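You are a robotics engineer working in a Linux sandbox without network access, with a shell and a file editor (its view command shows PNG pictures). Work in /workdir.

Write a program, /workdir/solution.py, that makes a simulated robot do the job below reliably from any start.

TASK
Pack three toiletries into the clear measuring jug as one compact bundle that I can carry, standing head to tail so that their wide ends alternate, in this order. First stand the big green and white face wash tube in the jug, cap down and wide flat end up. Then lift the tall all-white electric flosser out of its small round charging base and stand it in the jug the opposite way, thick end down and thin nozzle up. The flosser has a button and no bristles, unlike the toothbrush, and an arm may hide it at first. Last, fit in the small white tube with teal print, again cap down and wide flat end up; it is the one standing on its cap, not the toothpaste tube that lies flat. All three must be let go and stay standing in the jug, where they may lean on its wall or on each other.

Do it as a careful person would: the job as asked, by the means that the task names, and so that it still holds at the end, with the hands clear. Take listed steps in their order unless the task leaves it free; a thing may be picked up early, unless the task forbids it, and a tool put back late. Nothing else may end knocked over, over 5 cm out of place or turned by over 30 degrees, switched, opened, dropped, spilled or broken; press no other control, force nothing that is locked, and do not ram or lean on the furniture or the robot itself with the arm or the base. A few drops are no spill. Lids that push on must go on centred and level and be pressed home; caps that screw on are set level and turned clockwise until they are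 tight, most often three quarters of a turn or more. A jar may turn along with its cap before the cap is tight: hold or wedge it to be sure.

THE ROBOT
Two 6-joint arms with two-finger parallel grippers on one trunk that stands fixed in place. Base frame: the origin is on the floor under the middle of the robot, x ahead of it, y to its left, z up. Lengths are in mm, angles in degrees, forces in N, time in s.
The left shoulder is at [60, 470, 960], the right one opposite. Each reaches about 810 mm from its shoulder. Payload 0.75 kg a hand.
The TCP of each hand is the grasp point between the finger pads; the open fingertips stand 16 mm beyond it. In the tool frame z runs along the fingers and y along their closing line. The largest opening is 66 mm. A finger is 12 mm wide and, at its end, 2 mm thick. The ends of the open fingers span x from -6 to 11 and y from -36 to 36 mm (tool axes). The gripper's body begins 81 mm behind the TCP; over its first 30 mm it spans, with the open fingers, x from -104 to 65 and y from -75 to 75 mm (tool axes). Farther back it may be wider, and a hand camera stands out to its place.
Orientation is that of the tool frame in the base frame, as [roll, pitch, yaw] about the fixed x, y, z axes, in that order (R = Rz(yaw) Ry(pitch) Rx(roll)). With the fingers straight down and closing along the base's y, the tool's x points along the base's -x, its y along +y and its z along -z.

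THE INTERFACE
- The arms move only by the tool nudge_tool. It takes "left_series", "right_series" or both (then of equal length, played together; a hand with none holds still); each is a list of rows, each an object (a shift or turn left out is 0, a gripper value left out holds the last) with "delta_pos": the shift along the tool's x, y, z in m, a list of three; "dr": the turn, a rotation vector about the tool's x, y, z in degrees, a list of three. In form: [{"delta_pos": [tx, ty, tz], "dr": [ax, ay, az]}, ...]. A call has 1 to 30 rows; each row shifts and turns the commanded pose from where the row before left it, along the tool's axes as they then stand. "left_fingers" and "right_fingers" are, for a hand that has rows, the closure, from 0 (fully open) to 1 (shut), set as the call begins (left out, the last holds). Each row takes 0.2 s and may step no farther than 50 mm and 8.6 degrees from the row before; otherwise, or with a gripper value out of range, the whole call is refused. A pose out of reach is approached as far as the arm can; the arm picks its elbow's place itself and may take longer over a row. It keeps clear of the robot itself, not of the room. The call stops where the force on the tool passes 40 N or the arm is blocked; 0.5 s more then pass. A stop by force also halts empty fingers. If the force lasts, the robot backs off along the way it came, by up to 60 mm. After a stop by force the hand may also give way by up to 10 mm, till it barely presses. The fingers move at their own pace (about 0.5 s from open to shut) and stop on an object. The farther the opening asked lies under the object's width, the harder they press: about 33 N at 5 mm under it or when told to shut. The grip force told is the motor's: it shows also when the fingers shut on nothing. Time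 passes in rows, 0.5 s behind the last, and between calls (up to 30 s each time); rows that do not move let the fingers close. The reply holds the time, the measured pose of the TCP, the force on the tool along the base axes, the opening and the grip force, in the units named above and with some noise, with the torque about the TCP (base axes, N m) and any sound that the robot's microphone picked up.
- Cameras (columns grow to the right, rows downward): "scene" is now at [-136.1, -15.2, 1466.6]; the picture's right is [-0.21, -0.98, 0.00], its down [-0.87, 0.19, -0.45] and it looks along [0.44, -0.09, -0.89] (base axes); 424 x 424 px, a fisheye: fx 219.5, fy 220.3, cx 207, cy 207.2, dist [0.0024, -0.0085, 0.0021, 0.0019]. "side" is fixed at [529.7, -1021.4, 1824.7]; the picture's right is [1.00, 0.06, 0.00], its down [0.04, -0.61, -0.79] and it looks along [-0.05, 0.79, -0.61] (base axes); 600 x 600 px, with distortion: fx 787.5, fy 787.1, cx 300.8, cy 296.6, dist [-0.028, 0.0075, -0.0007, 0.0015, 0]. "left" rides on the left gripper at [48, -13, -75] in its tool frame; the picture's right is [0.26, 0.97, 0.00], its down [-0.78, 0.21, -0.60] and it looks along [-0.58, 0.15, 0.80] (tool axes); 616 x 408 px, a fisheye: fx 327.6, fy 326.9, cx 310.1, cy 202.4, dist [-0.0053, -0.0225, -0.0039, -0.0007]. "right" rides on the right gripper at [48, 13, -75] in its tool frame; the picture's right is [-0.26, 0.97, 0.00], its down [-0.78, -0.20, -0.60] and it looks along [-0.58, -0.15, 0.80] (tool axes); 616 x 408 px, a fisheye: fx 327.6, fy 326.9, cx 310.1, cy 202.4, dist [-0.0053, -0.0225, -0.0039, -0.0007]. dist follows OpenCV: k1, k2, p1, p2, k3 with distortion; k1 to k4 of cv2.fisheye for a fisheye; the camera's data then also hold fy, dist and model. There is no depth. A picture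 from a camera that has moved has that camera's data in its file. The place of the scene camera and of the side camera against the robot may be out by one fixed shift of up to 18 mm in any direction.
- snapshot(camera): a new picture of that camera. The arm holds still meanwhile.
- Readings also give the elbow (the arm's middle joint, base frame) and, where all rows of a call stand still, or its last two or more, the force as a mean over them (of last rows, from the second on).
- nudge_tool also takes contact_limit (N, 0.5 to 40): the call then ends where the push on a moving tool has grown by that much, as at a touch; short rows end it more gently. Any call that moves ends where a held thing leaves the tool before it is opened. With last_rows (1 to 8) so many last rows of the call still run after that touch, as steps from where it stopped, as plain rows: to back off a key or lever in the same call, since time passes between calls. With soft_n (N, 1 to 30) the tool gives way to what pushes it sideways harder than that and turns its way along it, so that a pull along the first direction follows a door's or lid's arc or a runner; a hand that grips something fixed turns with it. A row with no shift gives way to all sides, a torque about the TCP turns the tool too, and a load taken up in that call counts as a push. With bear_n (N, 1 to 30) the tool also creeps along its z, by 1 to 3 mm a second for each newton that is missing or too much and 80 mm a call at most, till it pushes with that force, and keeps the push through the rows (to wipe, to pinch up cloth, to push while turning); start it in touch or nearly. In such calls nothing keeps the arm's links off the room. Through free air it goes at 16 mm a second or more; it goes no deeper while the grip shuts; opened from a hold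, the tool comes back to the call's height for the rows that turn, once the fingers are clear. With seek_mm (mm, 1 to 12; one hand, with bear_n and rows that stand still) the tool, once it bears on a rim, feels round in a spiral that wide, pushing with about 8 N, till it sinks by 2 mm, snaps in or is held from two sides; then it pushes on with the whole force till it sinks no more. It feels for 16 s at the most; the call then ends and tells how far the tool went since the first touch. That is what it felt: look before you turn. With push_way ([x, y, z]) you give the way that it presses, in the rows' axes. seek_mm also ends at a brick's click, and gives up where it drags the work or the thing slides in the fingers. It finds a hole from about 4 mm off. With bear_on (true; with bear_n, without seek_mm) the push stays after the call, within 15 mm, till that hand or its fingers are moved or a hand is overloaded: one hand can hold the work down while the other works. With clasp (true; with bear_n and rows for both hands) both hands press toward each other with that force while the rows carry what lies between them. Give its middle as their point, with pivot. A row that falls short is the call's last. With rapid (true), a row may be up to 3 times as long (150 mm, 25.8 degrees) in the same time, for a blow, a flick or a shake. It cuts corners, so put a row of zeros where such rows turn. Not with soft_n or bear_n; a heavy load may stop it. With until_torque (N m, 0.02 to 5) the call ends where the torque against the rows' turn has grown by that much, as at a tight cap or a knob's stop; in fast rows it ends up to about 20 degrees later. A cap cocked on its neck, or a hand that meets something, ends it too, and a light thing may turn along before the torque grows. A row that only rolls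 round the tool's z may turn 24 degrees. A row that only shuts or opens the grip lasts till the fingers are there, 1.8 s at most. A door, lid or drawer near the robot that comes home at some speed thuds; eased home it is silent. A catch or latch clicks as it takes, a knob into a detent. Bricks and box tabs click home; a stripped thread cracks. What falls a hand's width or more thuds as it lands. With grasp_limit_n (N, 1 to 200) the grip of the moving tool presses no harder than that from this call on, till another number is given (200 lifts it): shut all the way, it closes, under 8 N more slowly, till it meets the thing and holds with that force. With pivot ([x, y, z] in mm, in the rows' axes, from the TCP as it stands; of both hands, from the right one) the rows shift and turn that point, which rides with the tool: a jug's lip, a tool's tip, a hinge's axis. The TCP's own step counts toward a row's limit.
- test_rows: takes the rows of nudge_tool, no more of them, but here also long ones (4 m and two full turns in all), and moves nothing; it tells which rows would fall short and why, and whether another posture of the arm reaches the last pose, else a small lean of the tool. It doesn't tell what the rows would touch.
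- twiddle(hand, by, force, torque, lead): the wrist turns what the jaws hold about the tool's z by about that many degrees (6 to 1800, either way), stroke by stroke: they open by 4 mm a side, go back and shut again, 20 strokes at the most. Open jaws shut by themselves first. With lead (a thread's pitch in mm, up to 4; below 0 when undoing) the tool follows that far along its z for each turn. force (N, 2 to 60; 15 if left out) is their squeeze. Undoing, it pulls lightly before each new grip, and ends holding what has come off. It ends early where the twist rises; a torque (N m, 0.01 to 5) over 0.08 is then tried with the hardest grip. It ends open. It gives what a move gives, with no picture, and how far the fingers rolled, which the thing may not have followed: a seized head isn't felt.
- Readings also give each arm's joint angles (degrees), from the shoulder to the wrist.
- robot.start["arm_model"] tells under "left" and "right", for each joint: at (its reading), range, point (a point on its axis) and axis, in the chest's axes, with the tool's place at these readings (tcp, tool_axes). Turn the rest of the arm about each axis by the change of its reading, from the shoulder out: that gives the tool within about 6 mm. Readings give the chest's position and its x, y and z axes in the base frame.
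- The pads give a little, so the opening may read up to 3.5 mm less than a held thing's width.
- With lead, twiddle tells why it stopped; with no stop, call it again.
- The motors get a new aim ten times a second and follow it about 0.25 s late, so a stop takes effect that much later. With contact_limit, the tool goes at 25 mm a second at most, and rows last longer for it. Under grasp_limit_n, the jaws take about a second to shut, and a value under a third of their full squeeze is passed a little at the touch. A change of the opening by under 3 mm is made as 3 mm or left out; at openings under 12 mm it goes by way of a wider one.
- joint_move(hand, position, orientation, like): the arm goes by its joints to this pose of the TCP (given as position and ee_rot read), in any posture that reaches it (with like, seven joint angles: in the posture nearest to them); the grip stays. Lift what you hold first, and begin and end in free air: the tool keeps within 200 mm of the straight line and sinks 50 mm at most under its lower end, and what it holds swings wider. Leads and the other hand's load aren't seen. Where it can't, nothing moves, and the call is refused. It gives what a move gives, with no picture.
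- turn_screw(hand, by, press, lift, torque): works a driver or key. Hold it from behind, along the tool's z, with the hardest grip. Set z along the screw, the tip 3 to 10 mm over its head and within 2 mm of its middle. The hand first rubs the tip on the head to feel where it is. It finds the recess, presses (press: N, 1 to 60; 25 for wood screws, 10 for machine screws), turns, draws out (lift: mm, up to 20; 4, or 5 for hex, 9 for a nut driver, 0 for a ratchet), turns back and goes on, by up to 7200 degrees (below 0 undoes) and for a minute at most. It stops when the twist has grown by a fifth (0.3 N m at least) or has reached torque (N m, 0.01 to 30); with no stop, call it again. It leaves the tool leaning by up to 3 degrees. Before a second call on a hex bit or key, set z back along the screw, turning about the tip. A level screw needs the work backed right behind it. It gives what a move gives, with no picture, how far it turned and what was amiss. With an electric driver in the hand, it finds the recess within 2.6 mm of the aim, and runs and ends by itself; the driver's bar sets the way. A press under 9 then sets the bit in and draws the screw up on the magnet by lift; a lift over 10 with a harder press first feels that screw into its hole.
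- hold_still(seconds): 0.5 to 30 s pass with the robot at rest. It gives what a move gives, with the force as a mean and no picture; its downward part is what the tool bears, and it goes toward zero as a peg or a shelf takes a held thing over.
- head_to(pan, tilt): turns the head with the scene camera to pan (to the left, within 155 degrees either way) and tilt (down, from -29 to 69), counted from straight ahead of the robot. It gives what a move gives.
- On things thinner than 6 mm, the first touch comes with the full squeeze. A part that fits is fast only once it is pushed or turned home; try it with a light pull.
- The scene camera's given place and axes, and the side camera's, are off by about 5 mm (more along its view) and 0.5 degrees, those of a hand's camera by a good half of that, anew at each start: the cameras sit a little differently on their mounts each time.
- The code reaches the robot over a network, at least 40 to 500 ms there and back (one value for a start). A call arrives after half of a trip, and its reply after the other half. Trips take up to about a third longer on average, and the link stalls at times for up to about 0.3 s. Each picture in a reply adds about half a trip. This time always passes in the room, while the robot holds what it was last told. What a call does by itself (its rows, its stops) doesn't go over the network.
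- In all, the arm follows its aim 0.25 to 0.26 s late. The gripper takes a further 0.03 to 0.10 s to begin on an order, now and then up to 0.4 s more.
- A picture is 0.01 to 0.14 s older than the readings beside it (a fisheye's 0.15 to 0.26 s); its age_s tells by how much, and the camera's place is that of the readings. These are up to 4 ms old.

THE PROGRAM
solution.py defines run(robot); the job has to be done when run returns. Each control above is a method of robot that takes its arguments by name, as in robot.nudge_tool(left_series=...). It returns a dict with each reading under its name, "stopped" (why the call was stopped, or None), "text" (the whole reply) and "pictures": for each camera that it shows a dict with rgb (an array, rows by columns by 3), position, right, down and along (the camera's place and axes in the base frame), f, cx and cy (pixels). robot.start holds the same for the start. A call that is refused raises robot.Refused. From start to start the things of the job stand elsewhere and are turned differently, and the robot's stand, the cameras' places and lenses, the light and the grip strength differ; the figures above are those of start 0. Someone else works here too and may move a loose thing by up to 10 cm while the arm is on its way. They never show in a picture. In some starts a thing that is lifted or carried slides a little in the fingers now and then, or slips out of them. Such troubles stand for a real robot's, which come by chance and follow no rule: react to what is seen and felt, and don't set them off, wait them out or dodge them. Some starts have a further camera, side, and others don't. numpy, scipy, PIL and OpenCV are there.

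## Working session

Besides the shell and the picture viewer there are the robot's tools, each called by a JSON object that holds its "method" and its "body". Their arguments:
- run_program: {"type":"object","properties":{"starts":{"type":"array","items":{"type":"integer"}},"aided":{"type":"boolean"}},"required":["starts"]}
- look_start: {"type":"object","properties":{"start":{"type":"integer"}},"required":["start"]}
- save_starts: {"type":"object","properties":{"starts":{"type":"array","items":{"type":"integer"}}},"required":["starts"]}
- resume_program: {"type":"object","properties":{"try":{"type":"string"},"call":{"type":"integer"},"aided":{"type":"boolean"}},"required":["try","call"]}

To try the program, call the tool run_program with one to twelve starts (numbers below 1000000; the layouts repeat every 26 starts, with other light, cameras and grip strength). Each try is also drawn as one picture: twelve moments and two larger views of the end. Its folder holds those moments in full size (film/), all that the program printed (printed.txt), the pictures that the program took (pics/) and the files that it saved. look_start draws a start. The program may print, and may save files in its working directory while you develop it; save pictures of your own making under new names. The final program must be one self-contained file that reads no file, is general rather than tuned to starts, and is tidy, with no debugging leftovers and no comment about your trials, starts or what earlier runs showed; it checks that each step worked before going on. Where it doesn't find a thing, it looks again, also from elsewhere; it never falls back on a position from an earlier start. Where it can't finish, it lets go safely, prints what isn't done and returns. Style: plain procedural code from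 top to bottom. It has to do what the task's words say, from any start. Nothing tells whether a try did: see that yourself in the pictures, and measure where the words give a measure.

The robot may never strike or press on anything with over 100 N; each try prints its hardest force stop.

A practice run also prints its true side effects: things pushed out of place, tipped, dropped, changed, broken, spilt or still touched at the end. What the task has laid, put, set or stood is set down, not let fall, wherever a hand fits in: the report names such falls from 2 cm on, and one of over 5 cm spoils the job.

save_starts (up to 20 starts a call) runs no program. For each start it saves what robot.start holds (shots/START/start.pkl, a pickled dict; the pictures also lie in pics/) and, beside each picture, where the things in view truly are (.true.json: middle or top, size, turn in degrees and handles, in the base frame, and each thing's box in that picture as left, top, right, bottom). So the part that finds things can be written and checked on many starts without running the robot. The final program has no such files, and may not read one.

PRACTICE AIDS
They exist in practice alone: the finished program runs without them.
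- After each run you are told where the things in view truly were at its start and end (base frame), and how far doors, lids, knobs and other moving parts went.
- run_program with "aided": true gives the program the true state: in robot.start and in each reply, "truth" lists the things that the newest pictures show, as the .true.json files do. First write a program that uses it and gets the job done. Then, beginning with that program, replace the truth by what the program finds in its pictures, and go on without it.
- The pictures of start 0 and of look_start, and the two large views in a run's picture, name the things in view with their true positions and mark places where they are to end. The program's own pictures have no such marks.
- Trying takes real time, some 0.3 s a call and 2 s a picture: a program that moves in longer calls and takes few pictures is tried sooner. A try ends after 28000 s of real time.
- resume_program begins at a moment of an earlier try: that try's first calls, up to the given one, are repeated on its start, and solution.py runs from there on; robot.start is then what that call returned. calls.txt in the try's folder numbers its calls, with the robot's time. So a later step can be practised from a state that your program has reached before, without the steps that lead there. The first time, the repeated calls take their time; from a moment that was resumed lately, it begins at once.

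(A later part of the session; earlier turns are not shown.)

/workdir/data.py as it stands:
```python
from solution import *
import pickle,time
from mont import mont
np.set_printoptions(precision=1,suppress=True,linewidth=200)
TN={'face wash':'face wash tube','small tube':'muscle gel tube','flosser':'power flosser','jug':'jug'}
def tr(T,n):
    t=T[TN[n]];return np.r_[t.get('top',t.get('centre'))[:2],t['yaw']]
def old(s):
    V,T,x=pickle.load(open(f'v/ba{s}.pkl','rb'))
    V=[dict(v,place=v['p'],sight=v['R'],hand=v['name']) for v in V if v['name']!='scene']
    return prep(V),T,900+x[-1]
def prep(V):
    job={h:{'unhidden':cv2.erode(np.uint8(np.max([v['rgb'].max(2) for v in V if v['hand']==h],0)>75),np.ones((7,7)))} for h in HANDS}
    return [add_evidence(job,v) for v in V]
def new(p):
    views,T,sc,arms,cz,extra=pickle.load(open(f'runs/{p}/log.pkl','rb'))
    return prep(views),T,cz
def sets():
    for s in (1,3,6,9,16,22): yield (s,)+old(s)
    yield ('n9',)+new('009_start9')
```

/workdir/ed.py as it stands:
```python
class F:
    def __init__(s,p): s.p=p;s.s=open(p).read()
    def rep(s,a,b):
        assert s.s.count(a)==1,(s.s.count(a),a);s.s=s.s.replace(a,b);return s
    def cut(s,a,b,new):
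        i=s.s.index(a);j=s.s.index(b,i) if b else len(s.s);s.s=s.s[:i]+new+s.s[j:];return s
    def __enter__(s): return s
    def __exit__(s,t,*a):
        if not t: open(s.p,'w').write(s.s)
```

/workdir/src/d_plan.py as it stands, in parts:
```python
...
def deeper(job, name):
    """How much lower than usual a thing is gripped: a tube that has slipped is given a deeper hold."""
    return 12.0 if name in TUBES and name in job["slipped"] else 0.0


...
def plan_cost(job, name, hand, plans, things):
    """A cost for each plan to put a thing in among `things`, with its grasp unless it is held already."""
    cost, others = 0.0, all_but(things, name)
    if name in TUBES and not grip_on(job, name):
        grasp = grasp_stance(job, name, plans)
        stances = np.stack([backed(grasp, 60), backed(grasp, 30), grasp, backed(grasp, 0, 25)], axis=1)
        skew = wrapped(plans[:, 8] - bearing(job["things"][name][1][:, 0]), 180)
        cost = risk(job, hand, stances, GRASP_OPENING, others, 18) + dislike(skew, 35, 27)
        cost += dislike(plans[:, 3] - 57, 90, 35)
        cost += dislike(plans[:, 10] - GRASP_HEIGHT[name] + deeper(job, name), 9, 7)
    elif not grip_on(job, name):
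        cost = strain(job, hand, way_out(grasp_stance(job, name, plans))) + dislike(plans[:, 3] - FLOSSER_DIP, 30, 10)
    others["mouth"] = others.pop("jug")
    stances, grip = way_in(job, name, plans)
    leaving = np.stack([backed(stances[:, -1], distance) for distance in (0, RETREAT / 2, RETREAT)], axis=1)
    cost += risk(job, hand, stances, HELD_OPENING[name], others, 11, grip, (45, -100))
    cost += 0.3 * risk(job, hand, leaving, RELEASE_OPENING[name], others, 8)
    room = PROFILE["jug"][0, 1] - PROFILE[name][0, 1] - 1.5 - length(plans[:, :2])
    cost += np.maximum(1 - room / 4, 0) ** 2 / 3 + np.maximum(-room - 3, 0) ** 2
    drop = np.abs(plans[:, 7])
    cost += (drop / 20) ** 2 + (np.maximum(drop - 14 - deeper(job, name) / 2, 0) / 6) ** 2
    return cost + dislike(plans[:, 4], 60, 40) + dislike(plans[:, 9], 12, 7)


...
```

```bash
cd /workdir && sed -n 1,420p src/e_act.py
```

```text
# ---------------------------------------------------------------- moving

REST = np.array([280, 450, 1180, 0, 65.0])
WAITING = np.array([420, 330, 1230, -25, 0.0])


class Setback(Exception):
    """A step hasn't worked; the message tells why."""


def mirrored(stance, hand):
    return stance * [1, SIDE[hand], 1, SIDE[hand], 1]


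def outward(job, hand, point):
    return bearing(point - job[hand]["points"][1])


def untwisted(job, hand, stance):
    """The stance with its heading counted the short way round from the arm's own direction."""
    heading = outward(job, hand, stance[:3])
    return np.r_[stance[:3], heading + wrapped(stance[3] - heading), stance[4]]


def stance_now(job, hand):
    return untwisted(job, hand, stance_of(where(job, hand)))


def move(job, hand, stances, step):
    """Move through stances, checking that a held thing stays held. Returns why the arm was stopped, or None.

    The tubes taper where they are held, so the fingers' opening tells how far one has slid.
    """
    arm = job[hand]
    opening = arm["opening"]
    stopped = drive(job, hand, [pose_of(stance) for stance in stances], step)
    if arm["grip"] and arm["opening"] < 1:
        job["slipped"].add(arm["grip"][0])
        arm["grip"] = None
        raise Setback("it has slipped out of the fingers")
    if arm["grip"] and arm["grip"][0] in TUBES and not arm["grip"][3] and opening - arm["opening"] > 0.35:
        arm["grip"][1][2] += (opening - arm["opening"]) * SLIDE_PER_CLOSING[arm["grip"][0]]
    return stopped


def follow(job, hand, stances, step=30.0):
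    """Move through stances. A stretched arm may be stopped by its own friction, so it then goes on slowly."""
    for pace in (step, step / 2, step / 2):
        stopped = move(job, hand, stances, pace)
        if not stopped:
            return
        if job["reply"][hand + "_joint angles"][3] > STRETCHED_ELBOW_BEND:
            break
        stances = stances[np.argmin(length(np.array(stances)[:, :3] - where(job, hand)[0])):]
    raise Setback(f"the {hand} arm was stopped: {stopped}")


def settle(job, hand, stance, tolerance, tries=4):
    """Work off what the soft joints leave between the hand and a stance."""
    for _ in range(tries):
        position, axes = where(job, hand)
        if max(length(position - stance[:3]), 2 * length(turn_between(axes, pose_of(stance)[1]))) < tolerance:
            break
        move(job, hand, [stance], 10)


def travel(job, hand, goal):
    """Go to a stance by a way that keeps the hand, and what it holds, clear of the things."""
    arm = job[hand]
    start, goal = stance_now(job, hand), untwisted(job, hand, goal)
    straight = np.linspace(start, goal, 4)

    def ways(bends):
        corners = np.tile(straight, (len(bends), 1, 1))
        corners[:, 1:3] += bends.reshape(-1, 2, 5)
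        return np.concatenate([line_of(corners[:, k], corners[:, k + 1], 7)[:, 1:] for k in range(3)], axis=1)

    def cost(bends):
        stances = ways(bends)
        steps = length(np.diff(stances, axis=1, prepend=np.tile(start, (len(bends), 1, 1))) * [1, 1, 1, 2, 2])
        pieces = stances.reshape(len(bends), 6, 3, 5)
        near = risk(job, hand, pieces, arm["opening"], job["things"], 28, arm["grip"], (45, 55)).sum(axis=1)
        near += crowding(pieces, stance_now(job, OTHER[hand])[None]).sum(axis=1)
        return near + steps.sum(axis=1) / 1500 + np.sum(steps ** 2, axis=1) / 30000

    bends, _ = minimise(cost, np.zeros(10), np.tile([45, 45, 45, 10, 10], 2), 10, 120)
    follow(job, hand, ways(bends[None])[0], 30)


def park(job, hand):
    """Take a hand, with what it holds, out of the way."""
    grip = job[hand]["grip"]
    stance = mirrored(WAITING + [0, 0, 0, 0, grip[2]] if grip else REST, hand)
    if length(where(job, hand)[0] - stance[:3]) > 25:
        travel(job, hand, stance)


# ---------------------------------------------------------------- looking

SURVEY = np.array([[250, 0, 1135, 0, 65], [250, 150, 1160, -15, 80], [230, 260, 1130, -35, 60],
                   [230, 300, 1150, 5, 55], [350, 300, 1160, -65, 80], [420, 380, 1140, -70, 50],
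                   [380, 440, 1170, -15, 45]], float)
FRONT, BACK = ((200, -480), (640, 320)), ((560, 100), (880, 620))
SURE, SURE_LYING = 0.3, 0.46


def picture(job, hand):
    return add_evidence(job, photograph(job, hand))


def aim_camera(job, hand, target, heading, dip, distance, shunned=()):
    """Bring a hand's camera to see a point from about the given side, slant and distance, off shunned stances."""
    camera = np.array([48, -13 * SIDE[hand], -75])
    sight = unit(np.array([-0.47, 0.08 * SIDE[hand], 0.88]))

    def stances(rows):
        offset = apply(pointing(rows[:, 0], rows[:, 1]), camera + rows[:, 2:] * sight)
        return np.column_stack([target - offset, rows[:, :2]])

    def cost(rows):
        near = np.maximum(*(risk(job, hand, stances(rows)[:, None], opening, job["things"], 30)
                            for opening in (0, WIDEST)))
        near += crowding(stances(rows)[:, None], np.array([*shunned, stance_now(job, OTHER[hand])]))
        return near + np.sum(((rows - [heading, dip, distance]) / [50, 40, 200]) ** 2, axis=1)

    best, _ = minimise(cost, [heading, dip, distance], [25, 10, 50], 8, 100)
    travel(job, hand, stances(best[None])[0])
    if job[hand]["opening"] < WIDEST - 5:
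        set_fingers(job, hand, WIDEST)


def look(job, hand, *how):
    aim_camera(job, hand, *how)
    return picture(job, hand)


def apart(name, pose, other):
    """How far the middle of a thing at one pose is from its middle at another."""
    return length(pose[0] - other[0] + (pose[1] - other[1])[:, 2] * height_of(name) / 2)


def foot_level(job, name):
    return job["counter"] + (FLOSSER_SEAT if name == "flosser" else 0)


def survey(job):
    """Photograph the counter with both hands and calibrate the arms from those pictures."""
    follow(job, "right", [mirrored(REST, "right")])
    for shift in (0, 15, -15):
        views = []
        for hand in HANDS:
            for stance in SURVEY + [shift, shift, 0, 0, 0]:
                follow(job, hand, [mirrored(stance, hand)])
                views.append(photograph(job, hand))
            follow(job, hand, [mirrored(REST, hand)])
        if calibrate(job, views):
            return [add_evidence(job, view) for view in views]
    raise Setback("the pictures of the counter don't fit together")


def find(job, name, views):
    """Search the views for a thing that stands upright, and note its pose if it is seen for sure."""
    pose = locate(name, views, *(BACK if name == "flosser" else FRONT), foot_level(job, name))
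    seen = share_seen(views, name, pose) > SURE
    if seen:
        job["things"][name] = pose
        if name != "flosser":
            job["crowded from"] = max(job["crowded from"], pose[0][0] + 70)
    return seen


def confirm(job, name, views, tolerance):
    """Check in the last of the views that a thing is still in its place; return its pose by all of them."""
    known = job["things"][name]
    here = locate_again(name, views[-1:], known)
    around = locate(name, views[-1:], known[0] - 130, known[0] + 130, foot_level(job, name))
    shares = [share_seen(views[-1:], name, pose) for pose in (here, around)]
    if length(here[0] - known[0]) > tolerance or shares[0] < max(shares[1] - 0.1, SURE / 2):
        raise Setback(f"the {name} is no longer where it was")
    return locate_again(name, views, here)


def past_contents(job, views, name, spot):
    """The views without what the things already packed hide of a thing on this spot in the jug."""
    return [partly_hidden(view, name, spot, {other: job["things"][other] for other in job["packed"]}) for view in views]


def find_in_jug(job, name, views):
    """Search the views for a thing in the jug, and note its pose if it is seen there.

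    Less has to show of a thing that is just where it was left.
    """
    jug, expected = job["things"]["jug"][0], job["things"][name]
    pose = locate_in_jug(name, past_contents(job, views, name, expected[0]), jug, expected)
    views = past_contents(job, views, name, pose[0])
    share = max(share_seen(views, name, pose), *(share_seen([view], name, pose) - 0.12 for view in views))
    seen = share > SURE * (0.7 if apart(name, pose, expected) < 8 else 1)
    if seen:
        job["things"][name] = pose
    return seen


def seen_grip(job, hand, grip):
    """The grip that fits best to how the held thing shows to the other hand; the given one if it hardly shows."""
    name, point, dip, twist = grip
    known, spread = np.r_[point, dip], np.array([3, 0.5, 3, 10] if twist else [2, 0.5, 3, 3])
    stance = stance_now(job, hand)
    views = [picture(job, looker) for looker in HANDS if looker != hand or name == "flosser" or twist]
    views = past_contents(job, views, name, held_pose(stance, grip)[0])

    def cost(rows):
        pose = held_pose(np.tile(stance, (len(rows), 1)), (name, rows[:, :3], rows[:, 3], twist))
        return 1.5 * np.log1p(((rows - known) / spread) ** 2).sum(axis=1) - score_of(views, name, pose)[0]

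    trials = known + np.random.default_rng(0).normal(size=(4000, 4)) * spread * [2, 1, 3, 3]
    best, _ = minimise(cost, np.r_[known[None], trials], spread / 2, 4, 120)
    best, _ = minimise(cost, best + np.outer(np.arange(-40, 50), [0, 0, 1, 0]), spread / 2, 8, 120)
    seen = name, best[:3], best[3], twist
    return seen if share_seen(views, name, held_pose(stance, seen)) > 0.7 * SURE else grip


def measure_grip(job, hand):
    """Correct a grip, and the plan that rests on it, by what is seen."""
    name, _, dip, twist = job[hand]["grip"] = seen_grip(job, hand, job[hand]["grip"])
    if not twist:
        job["plans"][name][0, 3] = dip


# ---------------------------------------------------------------- picking and packing

def grasp(job, hand, name, stance, opening, width, twist=0):
    """From just before a thing, close in on it and grip it where it is about `width` across."""
    set_fingers(job, hand, opening)
    follow(job, hand, [backed(stance, 35)], 15)
    settle(job, hand, backed(stance, 35), 4)
    follow(job, hand, [stance], 12)
    settle(job, hand, stance, 3)
    set_fingers(job, hand, 0)
    if not max(width - 12, 1) < job[hand]["opening"] < width + 8:
        raise Setback(f"the fingers have closed to {job[hand]['opening']} mm, which isn't a grip on it")
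    stance = stance_now(job, hand)
    foot, axes = job["things"][name]
    ahead, _, up = axes[:, 2] @ about(2, stance[3])
    lean = np.degrees(np.arctan2(ahead, up))
    point = (stance[:3] - foot) @ about(2, stance[3]) @ about(1, lean)
    job[hand]["grip"] = name, point * [1, 0, 1], stance[4] - lean, twist
    job["lifted"].add(name)


def grasp_as_planned(job, hand, name):
    plan = job["plans"][name]
    grasp(job, hand, name, grasp_stance(job, name, plan)[0], GRASP_OPENING, HELD_OPENING[name])
    plan[0, 3] = job[hand]["grip"][2]
    return stance_now(job, hand)


def let_down(job, hand, level):
    """Lower the held thing till its foot is at this level, and let go of it."""
    stance = stance_now(job, hand)
    foot, axes = held_pose(stance, job[hand]["grip"])
    move(job, hand, [backed(stance, 0, min(level - 2 - foot[2], 0))], 5)
    job["things"][job[hand]["grip"][0]] = np.r_[foot[:2], level], about(2, bearing(axes[:, 0]))
    job[hand]["grip"] = None
    set_fingers(job, hand, job[hand]["opening"] + 30)
    follow(job, hand, [backed(stance_now(job, hand), RETREAT)], 12)


def put_back(job, hand):
    """Let go, where it was picked, of a thing that has slid too far in the fingers."""
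    name = job[hand]["grip"][0]
    job["slipped"].add(name)
    let_down(job, hand, foot_level(job, name))
    raise Setback("it has slid in the fingers")


def pick_tube(job, hand, name):
    watch_jug(job, name)
    plan = job["plans"][name]
    foot, axes = job["things"][name]
    target = foot + (height_of(name) - 35) * UP
    side = np.sign(wrapped(outward(job, hand, target) - plan[0, 8]))
    views = []
    for swing, steeper, distance in ((65, 18, 220), (28, 0, 165)):
        views.append(look(job, hand, target, plan[0, 8] + side * swing, plan[0, 3] + steeper, distance))
        job["things"][name] = confirm(job, name, views, 14)
    if abs(wrapped(bearing(job["things"][name][1][:, 0]) - bearing(axes[:, 0]), 180)) > 20:
        raise Setback("it has been turned")
    travel(job, hand, backed(grasp_stance(job, name, plan)[0], 55))
    job["vacated"] = foot
    stance = grasp_as_planned(job, hand, name)
    gripped_at = job[hand]["grip"][1][2]
    move(job, hand, [backed(stance, 0, 40)], 15)
    if job[hand]["grip"][1][2] > gripped_at + 11:
        put_back(job, hand)


def pick_flosser(job, hand, name):
    plan = job["plans"][name]
    stance = grasp_stance(job, name, plan)[0]
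    ahead = np.r_[about(2, FLOSSER_HEADING)[:, 0], 0, 0]
    aim_camera(job, OTHER[hand], middle_of(job, name), 38, 48, 430, way_out(stance))
    travel(job, hand, stance - 230 * ahead + [0, 0, 40, 0, 22])
    views = []
    for offset in ([0, 70, 20, -12, 22], [0, 0, 0, 0, 14]):
        follow(job, hand, [stance - 130 * ahead + offset])
        views.append(picture(job, hand))
    job["things"][name] = confirm(job, name, views, 25)
    follow(job, hand, [backed(grasp_stance(job, name, plan)[0], 75)], 20)
    job["things"][name] = locate_again(name, views + [picture(job, hand)], job["things"][name])
    stance = grasp_as_planned(job, hand, name)
    seated = seen_grip(job, hand, job[hand]["grip"])
    move(job, hand, way_out(stance)[:1], 6)
    slid = seen_grip(job, hand, seated)[1][2] - seated[1][2]
    job[hand]["grip"][1][2] += slid
    if slid > where(job, hand)[0][2] - stance[2] - 4:
        put_back(job, hand)
    lifted, *drawn = way_out(backed(stance, 0, max(slid - 6, 0)))
    settle(job, hand, lifted, 6)
    follow(job, hand, drawn, 15)
    watch_jug(job, name)


def watch_jug(job, name):
    """Bring the free hand to where it sees the jug without being in the way, and check the jug's place."""
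    hand, middle = OTHER[job["hands"][name]], middle_of(job, "jug")
    plan = job["plans"][name]
    shunned = np.r_[way_in(job, name, plan)[0][0], grasp_stance(job, name, plan)]
    view = look(job, hand, middle + 45 * UP, outward(job, hand, middle), 58, 340, shunned)
    confirm(job, "jug", [view], 7)


def lower(job, hand, name):
    """Go down into the jug in stages, watched by the other hand, till the thing stands or meets something."""
    for first, last in ((1, 3), (3, 6), (6, 8), (8, 9)):
        if first == 3 or (first == 8 and name == "flosser"):
            measure_grip(job, hand)
        stances = way_in(job, name, job["plans"][name])[0][0, first:last]
        for way in (stances, stances[-1:]):
            move(job, hand, way, 6)
            if where(job, hand)[0][2] < stances[-1, 2] + 9:
                break
        else:
            return
    settle(job, hand, stances[-1], 2.5, 1)


def put_in(job, hand, name):
    """Carry the held thing over the jug, check both there, lower it in and let go."""
    overs = np.array([backed(way_in(job, name, job["plans"][name])[0][0, 0], 0, lift) for lift in (34, 22, 10)])
    over = overs[np.argmin(strain(job, hand, overs[:, None]) + [0, 0.1, 0.2])]
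    travel(job, hand, over)
    confirm(job, "jug", [picture(job, OTHER[hand])], 7)
    measure_grip(job, hand)
    job["plans"], _ = improved(job, job["hands"], job["plans"], name, PLAN_SPREAD / 4, list(job["plans"]))
    stances = way_in(job, name, job["plans"][name])[0][0]
    settle(job, hand, stances[0], 3)
    lower(job, hand, name)
    stance = stance_now(job, hand)
    foot, _ = held_pose(stance, job[hand]["grip"])
    if foot[2] > job["counter"] + JUG_FLOOR + 32 + deeper(job, name) / 2:
        follow(job, hand, [*stances[stances[:, 2] > stance[2]][::-1], over], 12)
        raise Setback("something was in its way into the jug")
    job[hand]["grip"] = None
    job["things"][name] = np.r_[foot[:2], job["counter"] + JUG_FLOOR], about(2, stance[3])
    set_fingers(job, hand, RELEASE_OPENING[name])
    follow(job, hand, [backed(stance, RETREAT)], 12)
    settle(job, hand, backed(stance, RETREAT), 20, 2)


def inspect(job, hand, name):
    """Look into the jug, and check that the thing stands there; look on if it isn't seen just as it was left."""
    middle = middle_of(job, "jug") + 30 * UP
    left_at, views = job["things"][name], [picture(job, OTHER[hand])]
    heading = outward(job, hand, middle)
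    if name in TUBES:
        heading += wrapped(bearing(left_at[1][:, 1]) - heading, 180)
    for swing in (0, 55, -55):
        views.append(look(job, hand, middle, heading + swing, 85, 260))
        job["things"].update({"jug": confirm(job, "jug", views, 25), name: left_at})
        for packed in job["packed"]:
            find_in_jug(job, packed, views)
        if find_in_jug(job, name, views) and (swing or apart(name, job["things"][name], left_at) < 8):
            job["packed"].append(name)
            del job["plans"][name]
            return
        park(job, OTHER[hand])
    raise Setback("it doesn't show in the jug")


def pack(job, name):
    """Put one thing in the jug, or go on with that if it is held already."""
    hand = job["hands"][name]
    if job[hand]["grip"]:
        watch_jug(job, name)
    else:
        park(job, hand)
        (pick_tube if name in TUBES else pick_flosser)(job, hand, name)
    put_in(job, hand, name)
    inspect(job, hand, name)
    if job["plans"]:
        _, job["plans"] = polished(job, job["hands"], job["plans"], 2)


# ---------------------------------------------------------------- starting over after a setback

def watch_held(job, hand):
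    """Look at the held thing aslant with the other hand, and measure its grip."""
    looker, stance, grip = OTHER[hand], stance_now(job, hand), job[hand]["grip"]
    foot, axes = held_pose(stance, grip)
    middle = foot + axes[:, 2] * height_of(grip[0]) / 2
    heading = outward(job, looker, middle)
    aim_camera(job, looker, middle, heading + wrapped(stance[3] + 45 - heading, 90), 55, 330)
    measure_grip(job, hand)


def set_down(job, hand):
    """Stand the held thing on the counter and let go of it."""
    for _ in range(2):
```

```bash
cd /workdir && sed -n 420,600p src/e_act.py; cat src/dev.py; cat ev.sh lg.sh build.sh
```

```text
    for _ in range(2):
        over = plan_set_down(job, hand)
        park(job, OTHER[hand])
        travel(job, hand, over)
        watch_held(job, hand)
    settle(job, hand, np.r_[over[:4], job[hand]["grip"][2]], 3)
    let_down(job, hand, job["counter"])


def take_lying(job, hand, name, stance):
    """Grip a lying tube by its edges."""
    park(job, OTHER[hand])
    travel(job, hand, backed(stance, 80))
    foot, axes = job["things"][name]
    grasp(job, hand, name, stance, WIDEST, 2 * section(name, (stance[:3] - foot) @ axes[:, 2])[0], 90)


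def drag(job, name):
    """Draw a lying tube over the counter to where there is room to turn it upright."""
    cost, hand, way = plan_drag(job, name)
    if cost > 25:
        raise Setback("it lies where the fingers can't get at it")
    take_lying(job, hand, name, way[0])
    grip, job[hand]["grip"] = job[hand]["grip"], None
    follow(job, hand, [*backed(way, 0, 8), way[-1]], 8)
    job["things"][name] = held_pose(stance_now(job, hand), grip)
    set_fingers(job, hand, WIDEST)
    follow(job, hand, [backed(way[-1], RETREAT)], 12)
    park(job, hand)


def stand_up(job, name):
    """Look closely at a tube that seems to lie on the counter, and if it does, stand it on its cap again."""
    for _ in range(3):
        middle = middle_of(job, name)
        looker = nearer_hand(job, middle)
        views = [look(job, looker, middle, outward(job, looker, middle), 85, 260)]
        job["things"][name] = locate_lying(name, views, middle - 30, middle + 30, job["counter"])
        if share_seen(views, name, job["things"][name]) < SURE_LYING:
            return
        cost, hand, stance = plan_edge_grip(job, name)
        if cost < 3:
            take_lying(job, hand, name, stance)
            follow(job, hand, [backed(stance, 0, 0.8 * height_of(name))], 10)
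            watch_held(job, hand)
            return set_down(job, hand)
        drag(job, name)


def withdraw(job):
    """Take the hands back from the things; a thing that is held ready for the jug stays held."""
    for hand in HANDS:
        arm = job[hand]
        if arm["grip"] and arm["grip"][3]:
            set_down(job, hand)
        if not arm["grip"] and arm["opening"] < WIDEST - 5:
            set_fingers(job, hand, arm["opening"] + 25)
            move(job, hand, [backed(stance_now(job, hand), RETREAT)], 12)
            set_fingers(job, hand, WIDEST)
        if where(job, hand)[0][0] > job["crowded from"] + 60:
            follow(job, hand, way_out(stance_now(job, hand))[1:], 15)
        park(job, hand)


def look_around(job, name, attempt):
    """New views from the free hands of where a thing was and where else it may be, each time from other sides."""
    spots = {hand: [(380, 130 * side, 25 * side), (400, -20 * side, -20 * side), (400, -150 * side, 10 * side)]
             for hand, side in SIDE.items()}
    if name == "flosser":
        spots = {"left": [(720, 460, 15), (720, 380, -20), (720, 280, 15), (720, 280, -15)]}
    elif name in job["things"]:
        was = job["things"][name][0]
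        spots[nearer_hand(job, was)].insert(0, (was[0] - 60, was[1], 0))
    views = []
    for hand in spots:
        if not job[hand]["grip"]:
            park(job, OTHER[hand])
            for x, y, swing in spots[hand]:
                target = np.array([x, y, foot_level(job, name) + height_of(name) / 2])
                heading = outward(job, hand, target) + swing + 15 * np.sin(2.0 * attempt)
                views.append(look(job, hand, target, heading, 50 if name == "flosser" else 68, 400))
            park(job, hand)
    return views


def search(job, name, views):
    """Find a thing in the views, or else in new ones. A tube that has fallen over is stood up."""
    for attempt in range(4):
        if attempt:
            views = look_around(job, name, attempt)
        if find(job, name, views):
            return
        if name in TUBES and "vacated" in job:
            poses = [locate_lying(name, [view], *FRONT, job["counter"]) for view in views]
            shares = [share_seen([view], name, pose) for view, pose in zip(views, poses)]
            if max(shares) > SURE_LYING:
                job["things"][name] = poses[np.argmax(shares)]
                stand_up(job, name)
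    raise Setback(f"the {name} can't be found on the counter")


def take_stock(job, name, attempt):
    """Find the jug and the things anew, and plan what is left to do."""
    views = look_around(job, name if name in TUBES else "jug", attempt)
    was = job["things"]["jug"][0]
    search(job, "jug", views)
    for packed in job["packed"]:
        foot, axes = job["things"][packed]
        job["things"][packed] = foot + job["things"]["jug"][0] - was, axes
    for packed in job["packed"]:
        find_in_jug(job, packed, views)
    if name in job["lifted"] and not grip_on(job, name) and find_in_jug(job, name, views):
        job["packed"].append(name)
    if name not in job["packed"] and not grip_on(job, name):
        search(job, name, views if name in TUBES else look_around(job, name, attempt))
        if length(job["things"][name][0] - job["things"]["jug"][0]) < PROFILE["jug"][0, 1]:
            job["packed"].append(name)
    left = [other for other in ORDER if other not in job["packed"]]
    if "small tube" in left[1:]:
        find(job, "small tube", views)
    if left:
        job["hands"], job["plans"], _ = plan_packing(job, left)


def give_up(job):
    """Leave nothing in the hands, and take them clear."""
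    for _ in range(3):
        try:
            for hand in HANDS:
                if job[hand]["grip"]:
                    set_down(job, hand)
            return withdraw(job)
        except (Setback, job["robot"].Refused) as reason:
            print("While clearing the hands:", reason)


# ---------------------------------------------------------------- the job

def pack_or_try_again(job, name):
    for attempt in range(8):
        try:
            if attempt:
                withdraw(job)
                take_stock(job, name, attempt)
            if name not in job["packed"]:
                pack(job, name)
            return
        except (Setback, job["robot"].Refused) as reason:
            print(f"Setback with the {name}: {reason}")
    raise Setback(f"too many setbacks with the {name}")


def run(robot):
    job = {"robot": robot, "counter": 900.0, "crowded from": 540.0, "things": {},
           "lifted": set(), "slipped": set(), "packed": []}
    for hand in HANDS:
        job[hand] = {"offsets": np.zeros(12), "trail": TRAIL.copy(), "rising": np.zeros(6, int), "grip": None}
    take_readings(job, robot.start)
    try:
        for hand in HANDS:
            reset_aim(job, hand)
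        views = survey(job)
        for name in ("jug",) + ORDER:
            search(job, name, views)
        job["hands"], job["plans"], _ = plan_packing(job, ORDER)
        for name in ORDER:
            pack_or_try_again(job, name)
    except (Setback, robot.Refused) as reason:
        print("Stopping:", reason)
    give_up(job)
    left = [name for name in ORDER if name not in job["packed"]]
    print("Not packed: " + ", ".join(left) if left else "All three stand in the jug.")


# ===== DEV ONLY =====
import pickle, time, sys, traceback
np.set_printoptions(precision=1, suppress=True, linewidth=250)
_LOG=open('dev.txt','w'); _V=[]; _T={}; _J={}; _clock=[0]; _SEEN={}
_TN={'face wash':'face wash tube','small tube':'muscle gel tube','flosser':'power flosser','jug':'jug'}
def _p(*a): print(f'{_clock[0]:6.1f}',*a,file=_LOG,flush=True)
def _who():
    f=sys._getframe(2);o=[]
    while f and f.f_code.co_name!='run':
        if not f.f_code.co_name.startswith(('_','<')) and f.f_code.co_name not in('pack','follow','picture','pack_or_try_again','move','aim_camera','seen_grip'): o.append(f.f_code.co_name)
        f=f.f_back
    return '/'.join(o[::-1])
def _rel(n):
    t=_T.get(_TN[n]);j=_T.get('jug')
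    if not t or not j: return ''
    return f"{n[:4]} {np.array(t['centre'][:2])-j['top'][:2]} foot {t['foot_top_z'][0]:.0f} tilt {t['tilt']}"
class _Robot:
    def __init__(s,r): s.r=r;s.start=r.start;s.Refused=r.Refused;s._truth(r.start)
    def _truth(s,r):
        _T.update({t['name']:t for t in r.get('truth',[])})
        for t in r.get('truth',[]):
            c=np.array(t.get('centre',t.get('top',[0,0,0])));n=t['name']
            held=any(_J['job'][h]['grip'] and _TN[_J['job'][h]['grip'][0]]==n for h in HANDS) if 'job' in _J else False
            if n in _SEEN and length(c-_SEEN[n])>3 and not held and n not in('measuring jug','wrapped bandage','flosser button'): _p('  MOVED',n,_SEEN[n],'->',c,t.get('yaw'),t.get('tilt'))
            if n not in _SEEN or held or length(c-_SEEN[n])>3: _SEEN[n]=c
    def __getattr__(s,k):
        def _call(**a):
            r=getattr(s.r,k)(**a)
            if 'clock' in r: _clock[0]=r['clock'];_J['reply']=r
            s._truth(r)
            for w in ('heard','reach'):
                if w in r['text']: i=r['text'].index(w);_p('  TEXT',r['text'][max(0,i-10):i+90].replace('\n',' '))
            if r.get('stopped'): _p('  STOP',r['stopped'][:150])
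            return r
        return _call
_drive,_photo,_fingers,_run,_cal,_pp,_find,_confirm,_mg,_fc,_pol,_print=drive,photograph,set_fingers,run,calibrate,plan_packing,find,confirm,seen_grip,find_in_jug,polished,print
def drive(job,hand,poses,*a,**k):
    _J['job']=job;r=_drive(job,hand,poses,*a,**k);P=where(job,hand);g=job[hand]['grip'];w=_who()
    if not w.startswith('survey'):
        o=''
        if g: 
            f,ax=held_pose(stance_of(P),g);c=f+ax[:,2]*height_of(g[0])/2
            o=f"mine {c[:2]-job['things']['jug'][0][:2]} {f[2]-job['counter']+900:.0f} {np.degrees(np.arccos(ax[2,2])):.0f} | "+_rel(g[0])
        _p(w[-28:],hand[0],stance_of(P).round(),'e',(P[0]-poses[-1][0]).round(),turn_between(poses[-1][1],P[1]).round(),'F',np.round(_J['reply'][hand+'_force']),'op',job[hand]['opening'],_J['reply'][hand+'_grip_force'],'q',np.round(_J['reply'][hand+'_joint angles'][3:]),o)
    return r
def set_fingers(job,hand,opening,**k):
    r=_fingers(job,hand,opening,**k);_p(_who(),hand[0],'fingers',round(opening),'->',job[hand]['opening'],_J['reply'][hand+'_grip_force']);return r
def photograph(job,hand):
    v=_photo(job,hand)
    _V.append((v,dict(who=_who(),clock=_clock[0],truth=dict(_T),things=dict(job['things']),grip={h:job[h]['grip'] for h in HANDS},pose={h:where(job,h) for h in HANDS},opening={h:job[h]['opening'] for h in HANDS})))
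    if not _who().startswith('survey'): _p(_who(),'PHOTO',len(_V)-1,hand[0])
    return v
def _err(n,p):
    t=_T.get(_TN[n]);return f"err {p[0][:2]-t.get('top',t.get('centre'))[:2]} {wrapped(bearing(p[1][:,0])-t['yaw'],360 if n=='jug' else 180):.0f}" if t else ''
def find(job,name,views):
    r=_find(job,name,views);p=job['things'].get(name)
    _p('FIND',name,r,*([p[0].round(),f'{share_seen(views,name,p):.2f}',_err(name,p)] if p else []));return r
def confirm(job,name,views,tol):
    r=_confirm(job,name,views,tol);_p('CONFIRM',name,r[0]-job['things'][name][0],f'{share_seen(views[-1:],name,r):.2f}',_err(name,r));return r
def seen_grip(job,hand,g):
    n=len(_V);h=_mg(job,hand,g);_p('GRIP',g[0],np.r_[g[1],g[2]],'->',np.r_[h[1],h[2]],*[f"{share_seen(past_contents(job,[v],g[0],held_pose(stance_now(job,hand),h)[0]),g[0],held_pose(stance_now(job,hand),h)):.2f}" for v,m in _V[n:]]);return h
_peg=plan_edge_grip
_pd=plan_drag
def plan_drag(job,name):
    r=_pd(job,name);_p('DRAG',round(r[0],2),r[1],r[2][0],r[2][-1]);return r
_ll=locate_lying
def locate_lying(name,views,*a):
    r=_ll(name,views,*a);_p('LYING',len(views),(r[0]+r[1][:,2]*height_of(name)/2).round(),bearing(r[1][:,2]).round(),f'{share_seen(views,name,r):.2f}');return r
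def plan_edge_grip(job,name):
    r=_peg(job,name);_p('EDGE',round(r[0],2),r[1],r[2],'mid',middle_of(job,name),bearing(job['things'][name][1][:,2]).round());return r
def find_in_jug(job,n,views):
    r=_fc(job,n,views);f,ax=job['things'][n];vs=past_contents(job,views,n,f)
    _p('INJUG',n,r,(f+ax[:,2]*height_of(n)/2-job['things']['jug'][0])[:2].round(),f'{np.degrees(np.arccos(ax[2,2])):.0f} {share_seen(vs,n,(f,ax)):.2f}',*[f'{share_seen([v],n,(f,ax)):.1f}' for v in vs],'|',_rel(n))
    return r
def calibrate(job,views):
    r=_cal(job,views);_p('CAL',r,round(job['counter'],1),job['left']['offsets'],job['right']['offsets']);return r
def plan_packing(job,names):
    r=_pp(job,names);_p('PLAN',round(r[2],2))
    for n in r[1]: _p('   ',n,r[0][n],r[1][n][0].round())
    return r
def polished(job,hands,plans,rounds):
    r=_pol(job,hands,plans,rounds)
    if 'plan_packing' not in _who(): _p('POLISH',round(r[0],2),*[p[0].round() for p in r[1].values()])
    return r
def print(*a,**k):
    _print(*a,**k)
    if not k: _p('PRINT',*a)
def run(robot):
    t0=time.time()
    try: _run(_Robot(robot))
    except Exception: _p(traceback.format_exc());_print('EXC',traceback.format_exc()[-300:])
    _p('END real',round(time.time()-t0))
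    job=_J['job'];keep=('rgb','position','frame','axes','points','read','opening','hand','place','sight','f','fy','cx','cy','dist')
    pickle.dump(([({k:v[k] for k in keep},m) for v,m in _V],{k:v for k,v in job.items() if k not in('robot','reply')}),open('log.pkl','wb'))
#!/bin/bash
# ev.sh run [pattern]: key events
for r in runs/$1*; do echo "== $r"; grep -E "${2:-PLAN|POLISH|PRINT|MOVED|INJUG|GRIP|STOP|TEXT|END|Error}" $r/dev.txt | sed 's/  */ /g; s/\[ /[/g; s/\. / /g; s/\.\]/]/g; s/ \]/]/g; s/stopped in row//; s/the force on the tool changed by as much as was asked.*/CONTACT/' | cut -c1-170; done
#!/bin/bash
# lg.sh run t0 t1 [width]
awk -v a=$2 -v b=$3 '$1+0>=a && $1+0<=b' runs/$1/dev.txt | sed 's/  */ /g; s/\[ /[/g; s/\. / /g; s/\.\]/]/g; s/ \]/]/g; s/\/follow//; s/true //g; s/c-jug //g; s/ yaw [-0-9.]*//g; s/close_in/ci/; s/pick_flosser/pf/; s/pick_tube/pt/; s/put_in/pi/; s/stopped in row//; s/the force on the tool changed by as much as was asked.*/CONTACT/' | cut -c1-${4:-200}
#!/bin/bash
cd /workdir; cat "$@" > solution.py; python3 -m py_compile solution.py
```

```bash
cd /workdir && cat src/a_base.py; cat lay.py
```

```text
"""Pack the face wash, the flosser and the small tube into the measuring jug.

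Lengths are in mm and angles in degrees. A pose is a pair (position, rotation matrix).
The dict `job` holds the robot, the state of its arms and what is known about the things.
"""
import itertools

import cv2
import numpy as np
from scipy.sparse import coo_matrix
from scipy.sparse.csgraph import connected_components
from scipy.spatial.transform import Rotation

HANDS = ("left", "right")
OTHER = {"left": "right", "right": "left"}
SIDE = {"left": 1, "right": -1}
UP = np.array([0.0, 0.0, 1.0])
WIDEST = 66.0


# ---------------------------------------------------------------- geometry

def turn(vector):
    """Rotation matrices for rotation vectors given in degrees."""
    vector = np.asarray(vector, float)
    matrices = Rotation.from_rotvec(vector.reshape(-1, 3), degrees=True).as_matrix()
    return matrices.reshape(vector.shape + (3,))


def turn_between(first, second):
    """The rotation vector, in the axes of `first`, that leads to `second`."""
    return Rotation.from_matrix(first.T @ second).as_rotvec(degrees=True)


def about(axis, angle):
    return turn(np.multiply.outer(angle, np.eye(3)[axis]))


def apply(matrix, vector):
    return np.einsum("...ij,...j->...i", matrix, vector)


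def length(vector):
    return np.sqrt(np.sum(np.square(vector), axis=-1))


def unit(vector):
    return vector / np.maximum(length(vector), 1e-9)[..., None]


def bearing(vector):
    return np.degrees(np.arctan2(vector[..., 1], vector[..., 0]))


def wrapped(angle, period=360):
    return (angle + period / 2) % period - period / 2


def pointing(heading, dip):
    """Tool axes with the fingers along `heading`, `dip` below level, closing level."""
    return about(2, heading) @ about(1, np.asarray(dip) + 90)


def between(start, end, count):
    """`count` poses evenly spaced after `start`, the last of them being `end`."""
    share = np.arange(1, count + 1)[:, None] / count
    positions = start[0] + share * (end[0] - start[0])
    return list(zip(positions, start[1] @ turn(share * turn_between(start[1], end[1]))))


def in_steps(start, goals, step):
    """Poses that lead from `start` through the goals in steps of at most `step` mm and `step` / 5 degrees."""
    poses = [start]
    for goal in goals:
        size = max(length(goal[0] - poses[-1][0]), 5 * length(turn_between(poses[-1][1], goal[1])), 1e-3)
        poses += between(poses[-1], goal, int(np.ceil(size / step)))
    return poses[1:]


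# ---------------------------------------------------------------- the arms

LEAST_ELBOW_BEND, STRETCHED_ELBOW_BEND = 21.0, 65.0
# Degrees by which each joint trails its aim for each mm of its lever, as its angle falls and as it rises.
TRAIL = np.array([[-0.0008, -0.0040, -0.0024, -0.0012, -0.0014, -0.0012], [0.0008, 0, 0, 0.0012, 0.0006, 0.0012]])


def joint_lines(job, hand, reply):
    """The direction of each of the six joints' axes and a point on it, in the base frame."""
    model = job["robot"].start["arm_model"][hand]
    rotation, shift = np.eye(3), np.array(reply["chest position"], float)
    axes, points = [], []
    changes = np.array(reply[hand + "_joint angles"]) - model["at"]
    for axis, point, change in zip(np.array(model["axis"]), np.array(model["point"]), changes):
        if axis.any():
            axes.append(rotation @ axis)
            points.append(rotation @ point + shift)
            step = turn(axis * change)
            shift = shift + rotation @ (point - step @ point)
            rotation = rotation @ step
    return np.array(axes), np.array(points)


def correction(axes, points, offsets):
    """The rigid motion (rotation, shift) that takes the hand as read to the hand as it is."""
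    steps = turn(axes * offsets[..., :6, None])
    rotation, shift = np.eye(3), np.zeros(3)
    for joint in range(6):
        step, point = steps[..., joint, :, :], points[..., joint, :]
        shift = shift + apply(rotation, point - apply(step, point))
        rotation = rotation @ step
    return rotation, shift


def take_readings(job, reply):
    job["reply"] = reply
    for hand in HANDS:
        arm = job[hand]
        angles = Rotation.from_euler("xyz", reply[hand + "_ee_rot"], degrees=True)
        arm["read"] = np.array(reply[hand + "_position"], float), angles.as_matrix()
        arm["axes"], arm["points"] = joint_lines(job, hand, reply)
        limits = np.array(job["robot"].start["arm_model"][hand]["range"]) + [5, -5]
        limits[3, 0] = LEAST_ELBOW_BEND
        arm["leeway"] = np.delete(limits - np.array(reply[hand + "_joint angles"])[:, None], 2, axis=0)
        arm["opening"] = reply[hand + "_opening"]
    return reply


def turned(arm, changes):
    """The pose that would be read after these changes of the joints' angles."""
    rotation, shift = correction(arm["axes"], arm["points"], changes)
    return apply(rotation, arm["read"][0]) + shift, rotation @ arm["read"][1]


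def where(job, hand):
    """The pose at which the hand truly is."""
    return turned(job[hand], job[hand]["offsets"])


def changes_for(arm, pose, guess):
    """The changes of the joints' angles, near `guess`, that bring the hand closest to a pose.

    Where a joint is at the end of its leeway, the others make up for it as well as they can.
    """
    for _ in range(6):
        positions, axes = turned(arm, guess + 0.01 * np.eye(7, 6))
        errors = np.c_[positions - pose[0], 4 * Rotation.from_matrix(axes @ pose[1].T).as_rotvec(degrees=True)]
        if length(errors[6]) < 0.1:
            break
        slope = (errors[:6] - errors[6]) / 0.01
        free, step = np.ones(6, bool), np.zeros(6)
        for _ in range(2):
            rest = errors[6] + step[~free] @ slope[~free]
            step[free] = -np.linalg.solve(slope[free] @ slope[free].T + 0.05 * np.eye(free.sum()), slope[free] @ rest)
            allowed = np.clip(guess + step, *arm["leeway"].T) - guess
            free, step = np.isclose(allowed, step), allowed
        guess = guess + step
    return guess


def levers(arm, changes):
    """How far out the hand's weight hangs from each joint; a joint's friction grows with that."""
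    positions, _ = turned(arm, changes + np.eye(7, 6))
    return np.maximum(np.degrees(np.abs(positions[:6, 2] - positions[6, 2])) - 50, 150)


def reset_aim(job, hand):
    """Make the pose that is read the motors' aim."""
    arm, reply = job[hand], job["reply"]
    arm["aim"] = arm["read"]
    take_readings(job, job["robot"].joint_move(hand=hand, position=reply[hand + "_position"],
                                               orientation=reply[hand + "_ee_rot"], like=reply[hand + "_joint angles"]))


def send(job, hand, aims, step):
    """Lead the motors' aim through these poses, and wait for the arm. Returns why it was stopped, or None."""
    arm, rows = job[hand], []
    for pose in in_steps(arm["aim"], aims, step):
        rows.append({"delta_pos": (arm["aim"][1].T @ (pose[0] - arm["aim"][0]) / 1000).tolist(),
                     "dr": turn_between(arm["aim"][1], pose[1]).tolist()})
        arm["aim"] = pose
    rows += [{}] * 3
    for first in range(0, len(rows), 30):
        reply = take_readings(job, job["robot"].nudge_tool(**{hand + "_series": rows[first:first + 30]}))
        if reply["stopped"]:
            arm["aim"] = arm["read"]
            return reply["stopped"]
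        if "as far as the arm can" in reply["text"]:
            reset_aim(job, hand)
            return "out of reach"
    return None


def drive(job, hand, poses, step):
    """Move the hand through true poses. Returns why the move was stopped, or None.

    Each joint is aimed ahead by as much as it has been seen to trail when it turns that way.
    """
    arm = job[hand]
    wanted, angles, aims = arm["offsets"][:6], np.zeros(6), []
    for pose in in_steps(where(job, hand), poses, step):
        wanted = changes_for(arm, pose, wanted)
        change = wanted - arm["offsets"][:6] - angles
        change[np.abs(change) < 0.08] = 0
        arm["rising"] = np.where(change == 0, arm["rising"], change > 0)
        lead = arm["trail"][arm["rising"], range(6)] * levers(arm, angles)
        if not aims:
            aims.append(turned(arm, lead))
        for part in np.linspace(0, change, int(np.abs(change).max() // 7) + 2)[1:]:
            aims.append(turned(arm, angles + part + lead))
        angles = angles + change
    stopped = send(job, hand, aims, np.clip(1.4 * step, 14, 42))
    if not stopped:
        trail = changes_for(arm, arm["aim"], np.zeros(6)) / levers(arm, np.zeros(6))
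        known = arm["trail"][arm["rising"], range(6)]
        arm["trail"][arm["rising"], range(6)] += 0.65 * np.clip(trail - known, -0.004, 0.004)
    return stopped


def set_fingers(job, hand, opening):
    closure = float(np.clip(1 - opening / WIDEST, 0, 1))
    orders = {hand + "_series": [{}, {}], hand + "_fingers": closure}
    reply = take_readings(job, job["robot"].nudge_tool(**orders))
    if reply["stopped"]:
        job[hand]["aim"] = job[hand]["read"]
from data import *
import json,glob,os
def layout(s):
    T={}
    for f in glob.glob(f'shots/{s}/pics/*.true.json'):
        for t in json.load(open(f))['things']: T.setdefault(t['name'],t)
    job={'counter':900.,'things':{},'slipped':set(os.environ.get('SL','').split(','))}
    for h in HANDS:
        job[h]={'grip':None,'offsets':np.zeros(12),'axes':np.zeros((6,3)),'points':np.tile([60.,470*SIDE[h],960],(6,1)),'read':(np.array([200.,600*SIDE[h],1250]),pointing(0,65))}
    for n in TN:
        if TN[n] not in T: t=[778,316,0]
        else: t=tr(T,n)
        job['things'][n]=np.array([t[0],t[1],917. if n=='flosser' else 900.]),about(2,t[2])
    job['crowded from']=max(470,max(job['things'][n][0][0] for n in TUBES+('jug',)))+70
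    return job
def gaps(job,hands,plans):
    things=dict(job['things']);o=''
    for n,p in plans.items():
        g=(n,p[0,10]*UP,p[0,3],0);st=way_in(job,n,p)[0][0];st=np.concatenate([line_of(a,b,4) for a,b in zip(st,st[1:])])
        hb=hand_balls(HELD_OPENING[n]);tb=thing_balls(n)
        G=lambda P,b:min((gap_to('mouth' if k=='jug' else k,v,placed(P,b[:,:3]))-b[:,3]).min() for k,v in things.items() if k!=n)
        w=length(st[:,:3]-200*pose_of(st)[1][...,2]-job[hands[n]]['points'][1]).max()
        o+=f"|{hands[n][0]} dip{p[0,3]:3.0f} ln{p[0,4]:3.0f}{p[0,9]:3.0f} r{length(p[0,:2]):3.0f} g{p[0,10]-GRASP_HEIGHT[n]:3.0f} dr{abs(p[0,7]):3.0f} H{G(pose_of(st),hb):3.0f} T{G(held_pose(st,g),tb):3.0f} w{w:4.0f}"
        things[n]=held_pose(st[-1],g)
    return o
if __name__=='__main__':
  import sys
  for s in map(int,sys.argv[1:]):
    job=layout(s);t0=time.time();h,p,c=plan_packing(job,ORDER)
    print(f'{s:2d} {c:5.2f}',gaps(job,h,p),round(time.time()-t0),flush=True)
```

```bash
cd /workdir && export OMP_NUM_THREADS=1 && PYTHONPATH=. python3 - <<'E'
from ed import F
with F('src/d_plan.py') as f:
    f.rep("""    drop = np.abs(plans[:, 7])
    cost += (drop / 20) ** 2 + (np.maximum(drop - 14 - deeper(job, name) / 2, 0) / 6) ** 2
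""","""    drop = np.abs(plans[:, 7])
    cost += (drop / (20 + deeper(job, name))) ** 2 + (np.maximum(drop - 14 - deeper(job, name), 0) / 6) ** 2
""")
E
./mk.sh && head -20 data.py && (SL="small tube" python3 lay.py 0 1 3 7 9 16 & SL="face wash,small tube" python3 lay.py 0 1 3 7 9 16; wait)
```

```text
from solution import *
import pickle,time
from mont import mont
np.set_printoptions(precision=1,suppress=True,linewidth=200)
TN={'face wash':'face wash tube','small tube':'muscle gel tube','flosser':'power flosser','jug':'jug'}
def tr(T,n):
    t=T[TN[n]];return np.r_[t.get('top',t.get('centre'))[:2],t['yaw']]
def old(s):
    V,T,x=pickle.load(open(f'v/ba{s}.pkl','rb'))
    V=[dict(v,place=v['p'],sight=v['R'],hand=v['name']) for v in V if v['name']!='scene']
    return prep(V),T,900+x[-1]
def prep(V):
    job={h:{'unhidden':cv2.erode(np.uint8(np.max([v['rgb'].max(2) for v in V if v['hand']==h],0)>75),np.ones((7,7)))} for h in HANDS}
    return [add_evidence(job,v) for v in V]
def new(p):
    views,T,sc,arms,cz,extra=pickle.load(open(f'runs/{p}/log.pkl','rb'))
    return prep(views),T,cz
def sets():
    for s in (1,3,6,9,16,22): yield (s,)+old(s)
    yield ('n9',)+new('009_start9')
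 0  2.66 |r dip 53 ln  3  2 r 24 g  0 dr  0 H 13 T 11 w 548|l dip 19 ln  5  2 r 27 g  0 dr  1 H 32 T  5 w 570|r dip 77 ln  5 -3 r 29 g -9 dr 27 H  5 T  8 w 540 12
 0  2.55 |r dip 64 ln  2  1 r 24 g-12 dr  9 H 11 T 12 w 580|l dip 19 ln  6  3 r 28 g  0 dr  1 H 28 T 11 w 577|r dip 76 ln  4 -3 r 30 g -8 dr 27 H  6 T 11 w 572 12
 1  2.76 |r dip 57 ln  4 -4 r 23 g  2 dr  9 H 10 T 12 w 571|l dip 19 ln 14 -0 r 28 g  0 dr  0 H 28 T  8 w 574|r dip 73 ln  8  0 r 27 g -8 dr 28 H  5 T 13 w 574 12
 1  3.23 |r dip 58 ln  5 -4 r 24 g-11 dr 18 H 10 T 13 w 536|l dip 19 ln 11  1 r 28 g  0 dr  2 H 17 T  3 w 576|r dip 73 ln 10  1 r 29 g -8 dr 27 H  5 T 11 w 572 12
 3  2.51 |l dip 60 ln 10 -0 r 24 g  0 dr  4 H 11 T 11 w 578|l dip 16 ln  1  2 r 28 g  0 dr  0 H 30 T 10 w 547|r dip 57 ln 12 -2 r 30 g -8 dr 28 H  7 T 11 w 591 12
 3  2.65 |l dip 67 ln 16  0 r 24 g-12 dr 10 H 12 T 12 w 585|l dip 15 ln  1  3 r 27 g  0 dr  0 H 26 T 11 w 564|r dip 59 ln 14 -2 r 30 g -8 dr 29 H  5 T 12 w 591 12
 7  2.51 |r dip 64 ln  7 -3 r 23 g  1 dr  6 H 10 T 12 w 572|l dip 23 ln 10  0 r 28 g  0 dr  1 H 31 T 10 w 571|r dip 72 ln  8 -1 r 27 g -8 dr 28 H  5 T 14 w 565 12
 7  2.55 |r dip 68 ln  3 -3 r 23 g-11 dr 16 H 10 T 13 w 567|l dip 24 ln  6  2 r 27 g  0 dr  2 H 23 T  9 w 566|r dip 73 ln  8  0 r 27 g -8 dr 28 H  5 T 13 w 564 12
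 9  4.05 |l dip 60 ln 16 -1 r 25 g  1 dr  5 H 11 T 10 w 572|l dip 19 ln  2  0 r 28 g  0 dr  0 H 31 T 11 w 541|r dip 46 ln  5 -4 r 30 g -7 dr 31 H  2 T  7 w 594 12
 9  3.84 |l dip 63 ln 15 -0 r 25 g-11 dr 11 H 10 T 11 w 583|l dip 19 ln  1  2 r 28 g  0 dr  2 H 26 T 11 w 565|r dip 46 ln 20 -3 r 32 g -7 dr 28 H -3 T  8 w 592 12
16  2.41 |r dip 73 ln 15 -3 r 23 g  1 dr  4 H 11 T 13 w 580|l dip 22 ln 10  2 r 28 g  0 dr  1 H 31 T  9 w 565|r dip 71 ln  8  0 r 28 g -7 dr 28 H  6 T 14 w 570 12
16  2.69 |r dip 77 ln 13 -3 r 22 g-11 dr  6 H 10 T 14 w 581|l dip 23 ln  7 -2 r 28 g  0 dr  0 H 32 T  9 w 576|r dip 71 ln 12 -1 r 29 g -8 dr 28 H  5 T 13 w 566 12
```

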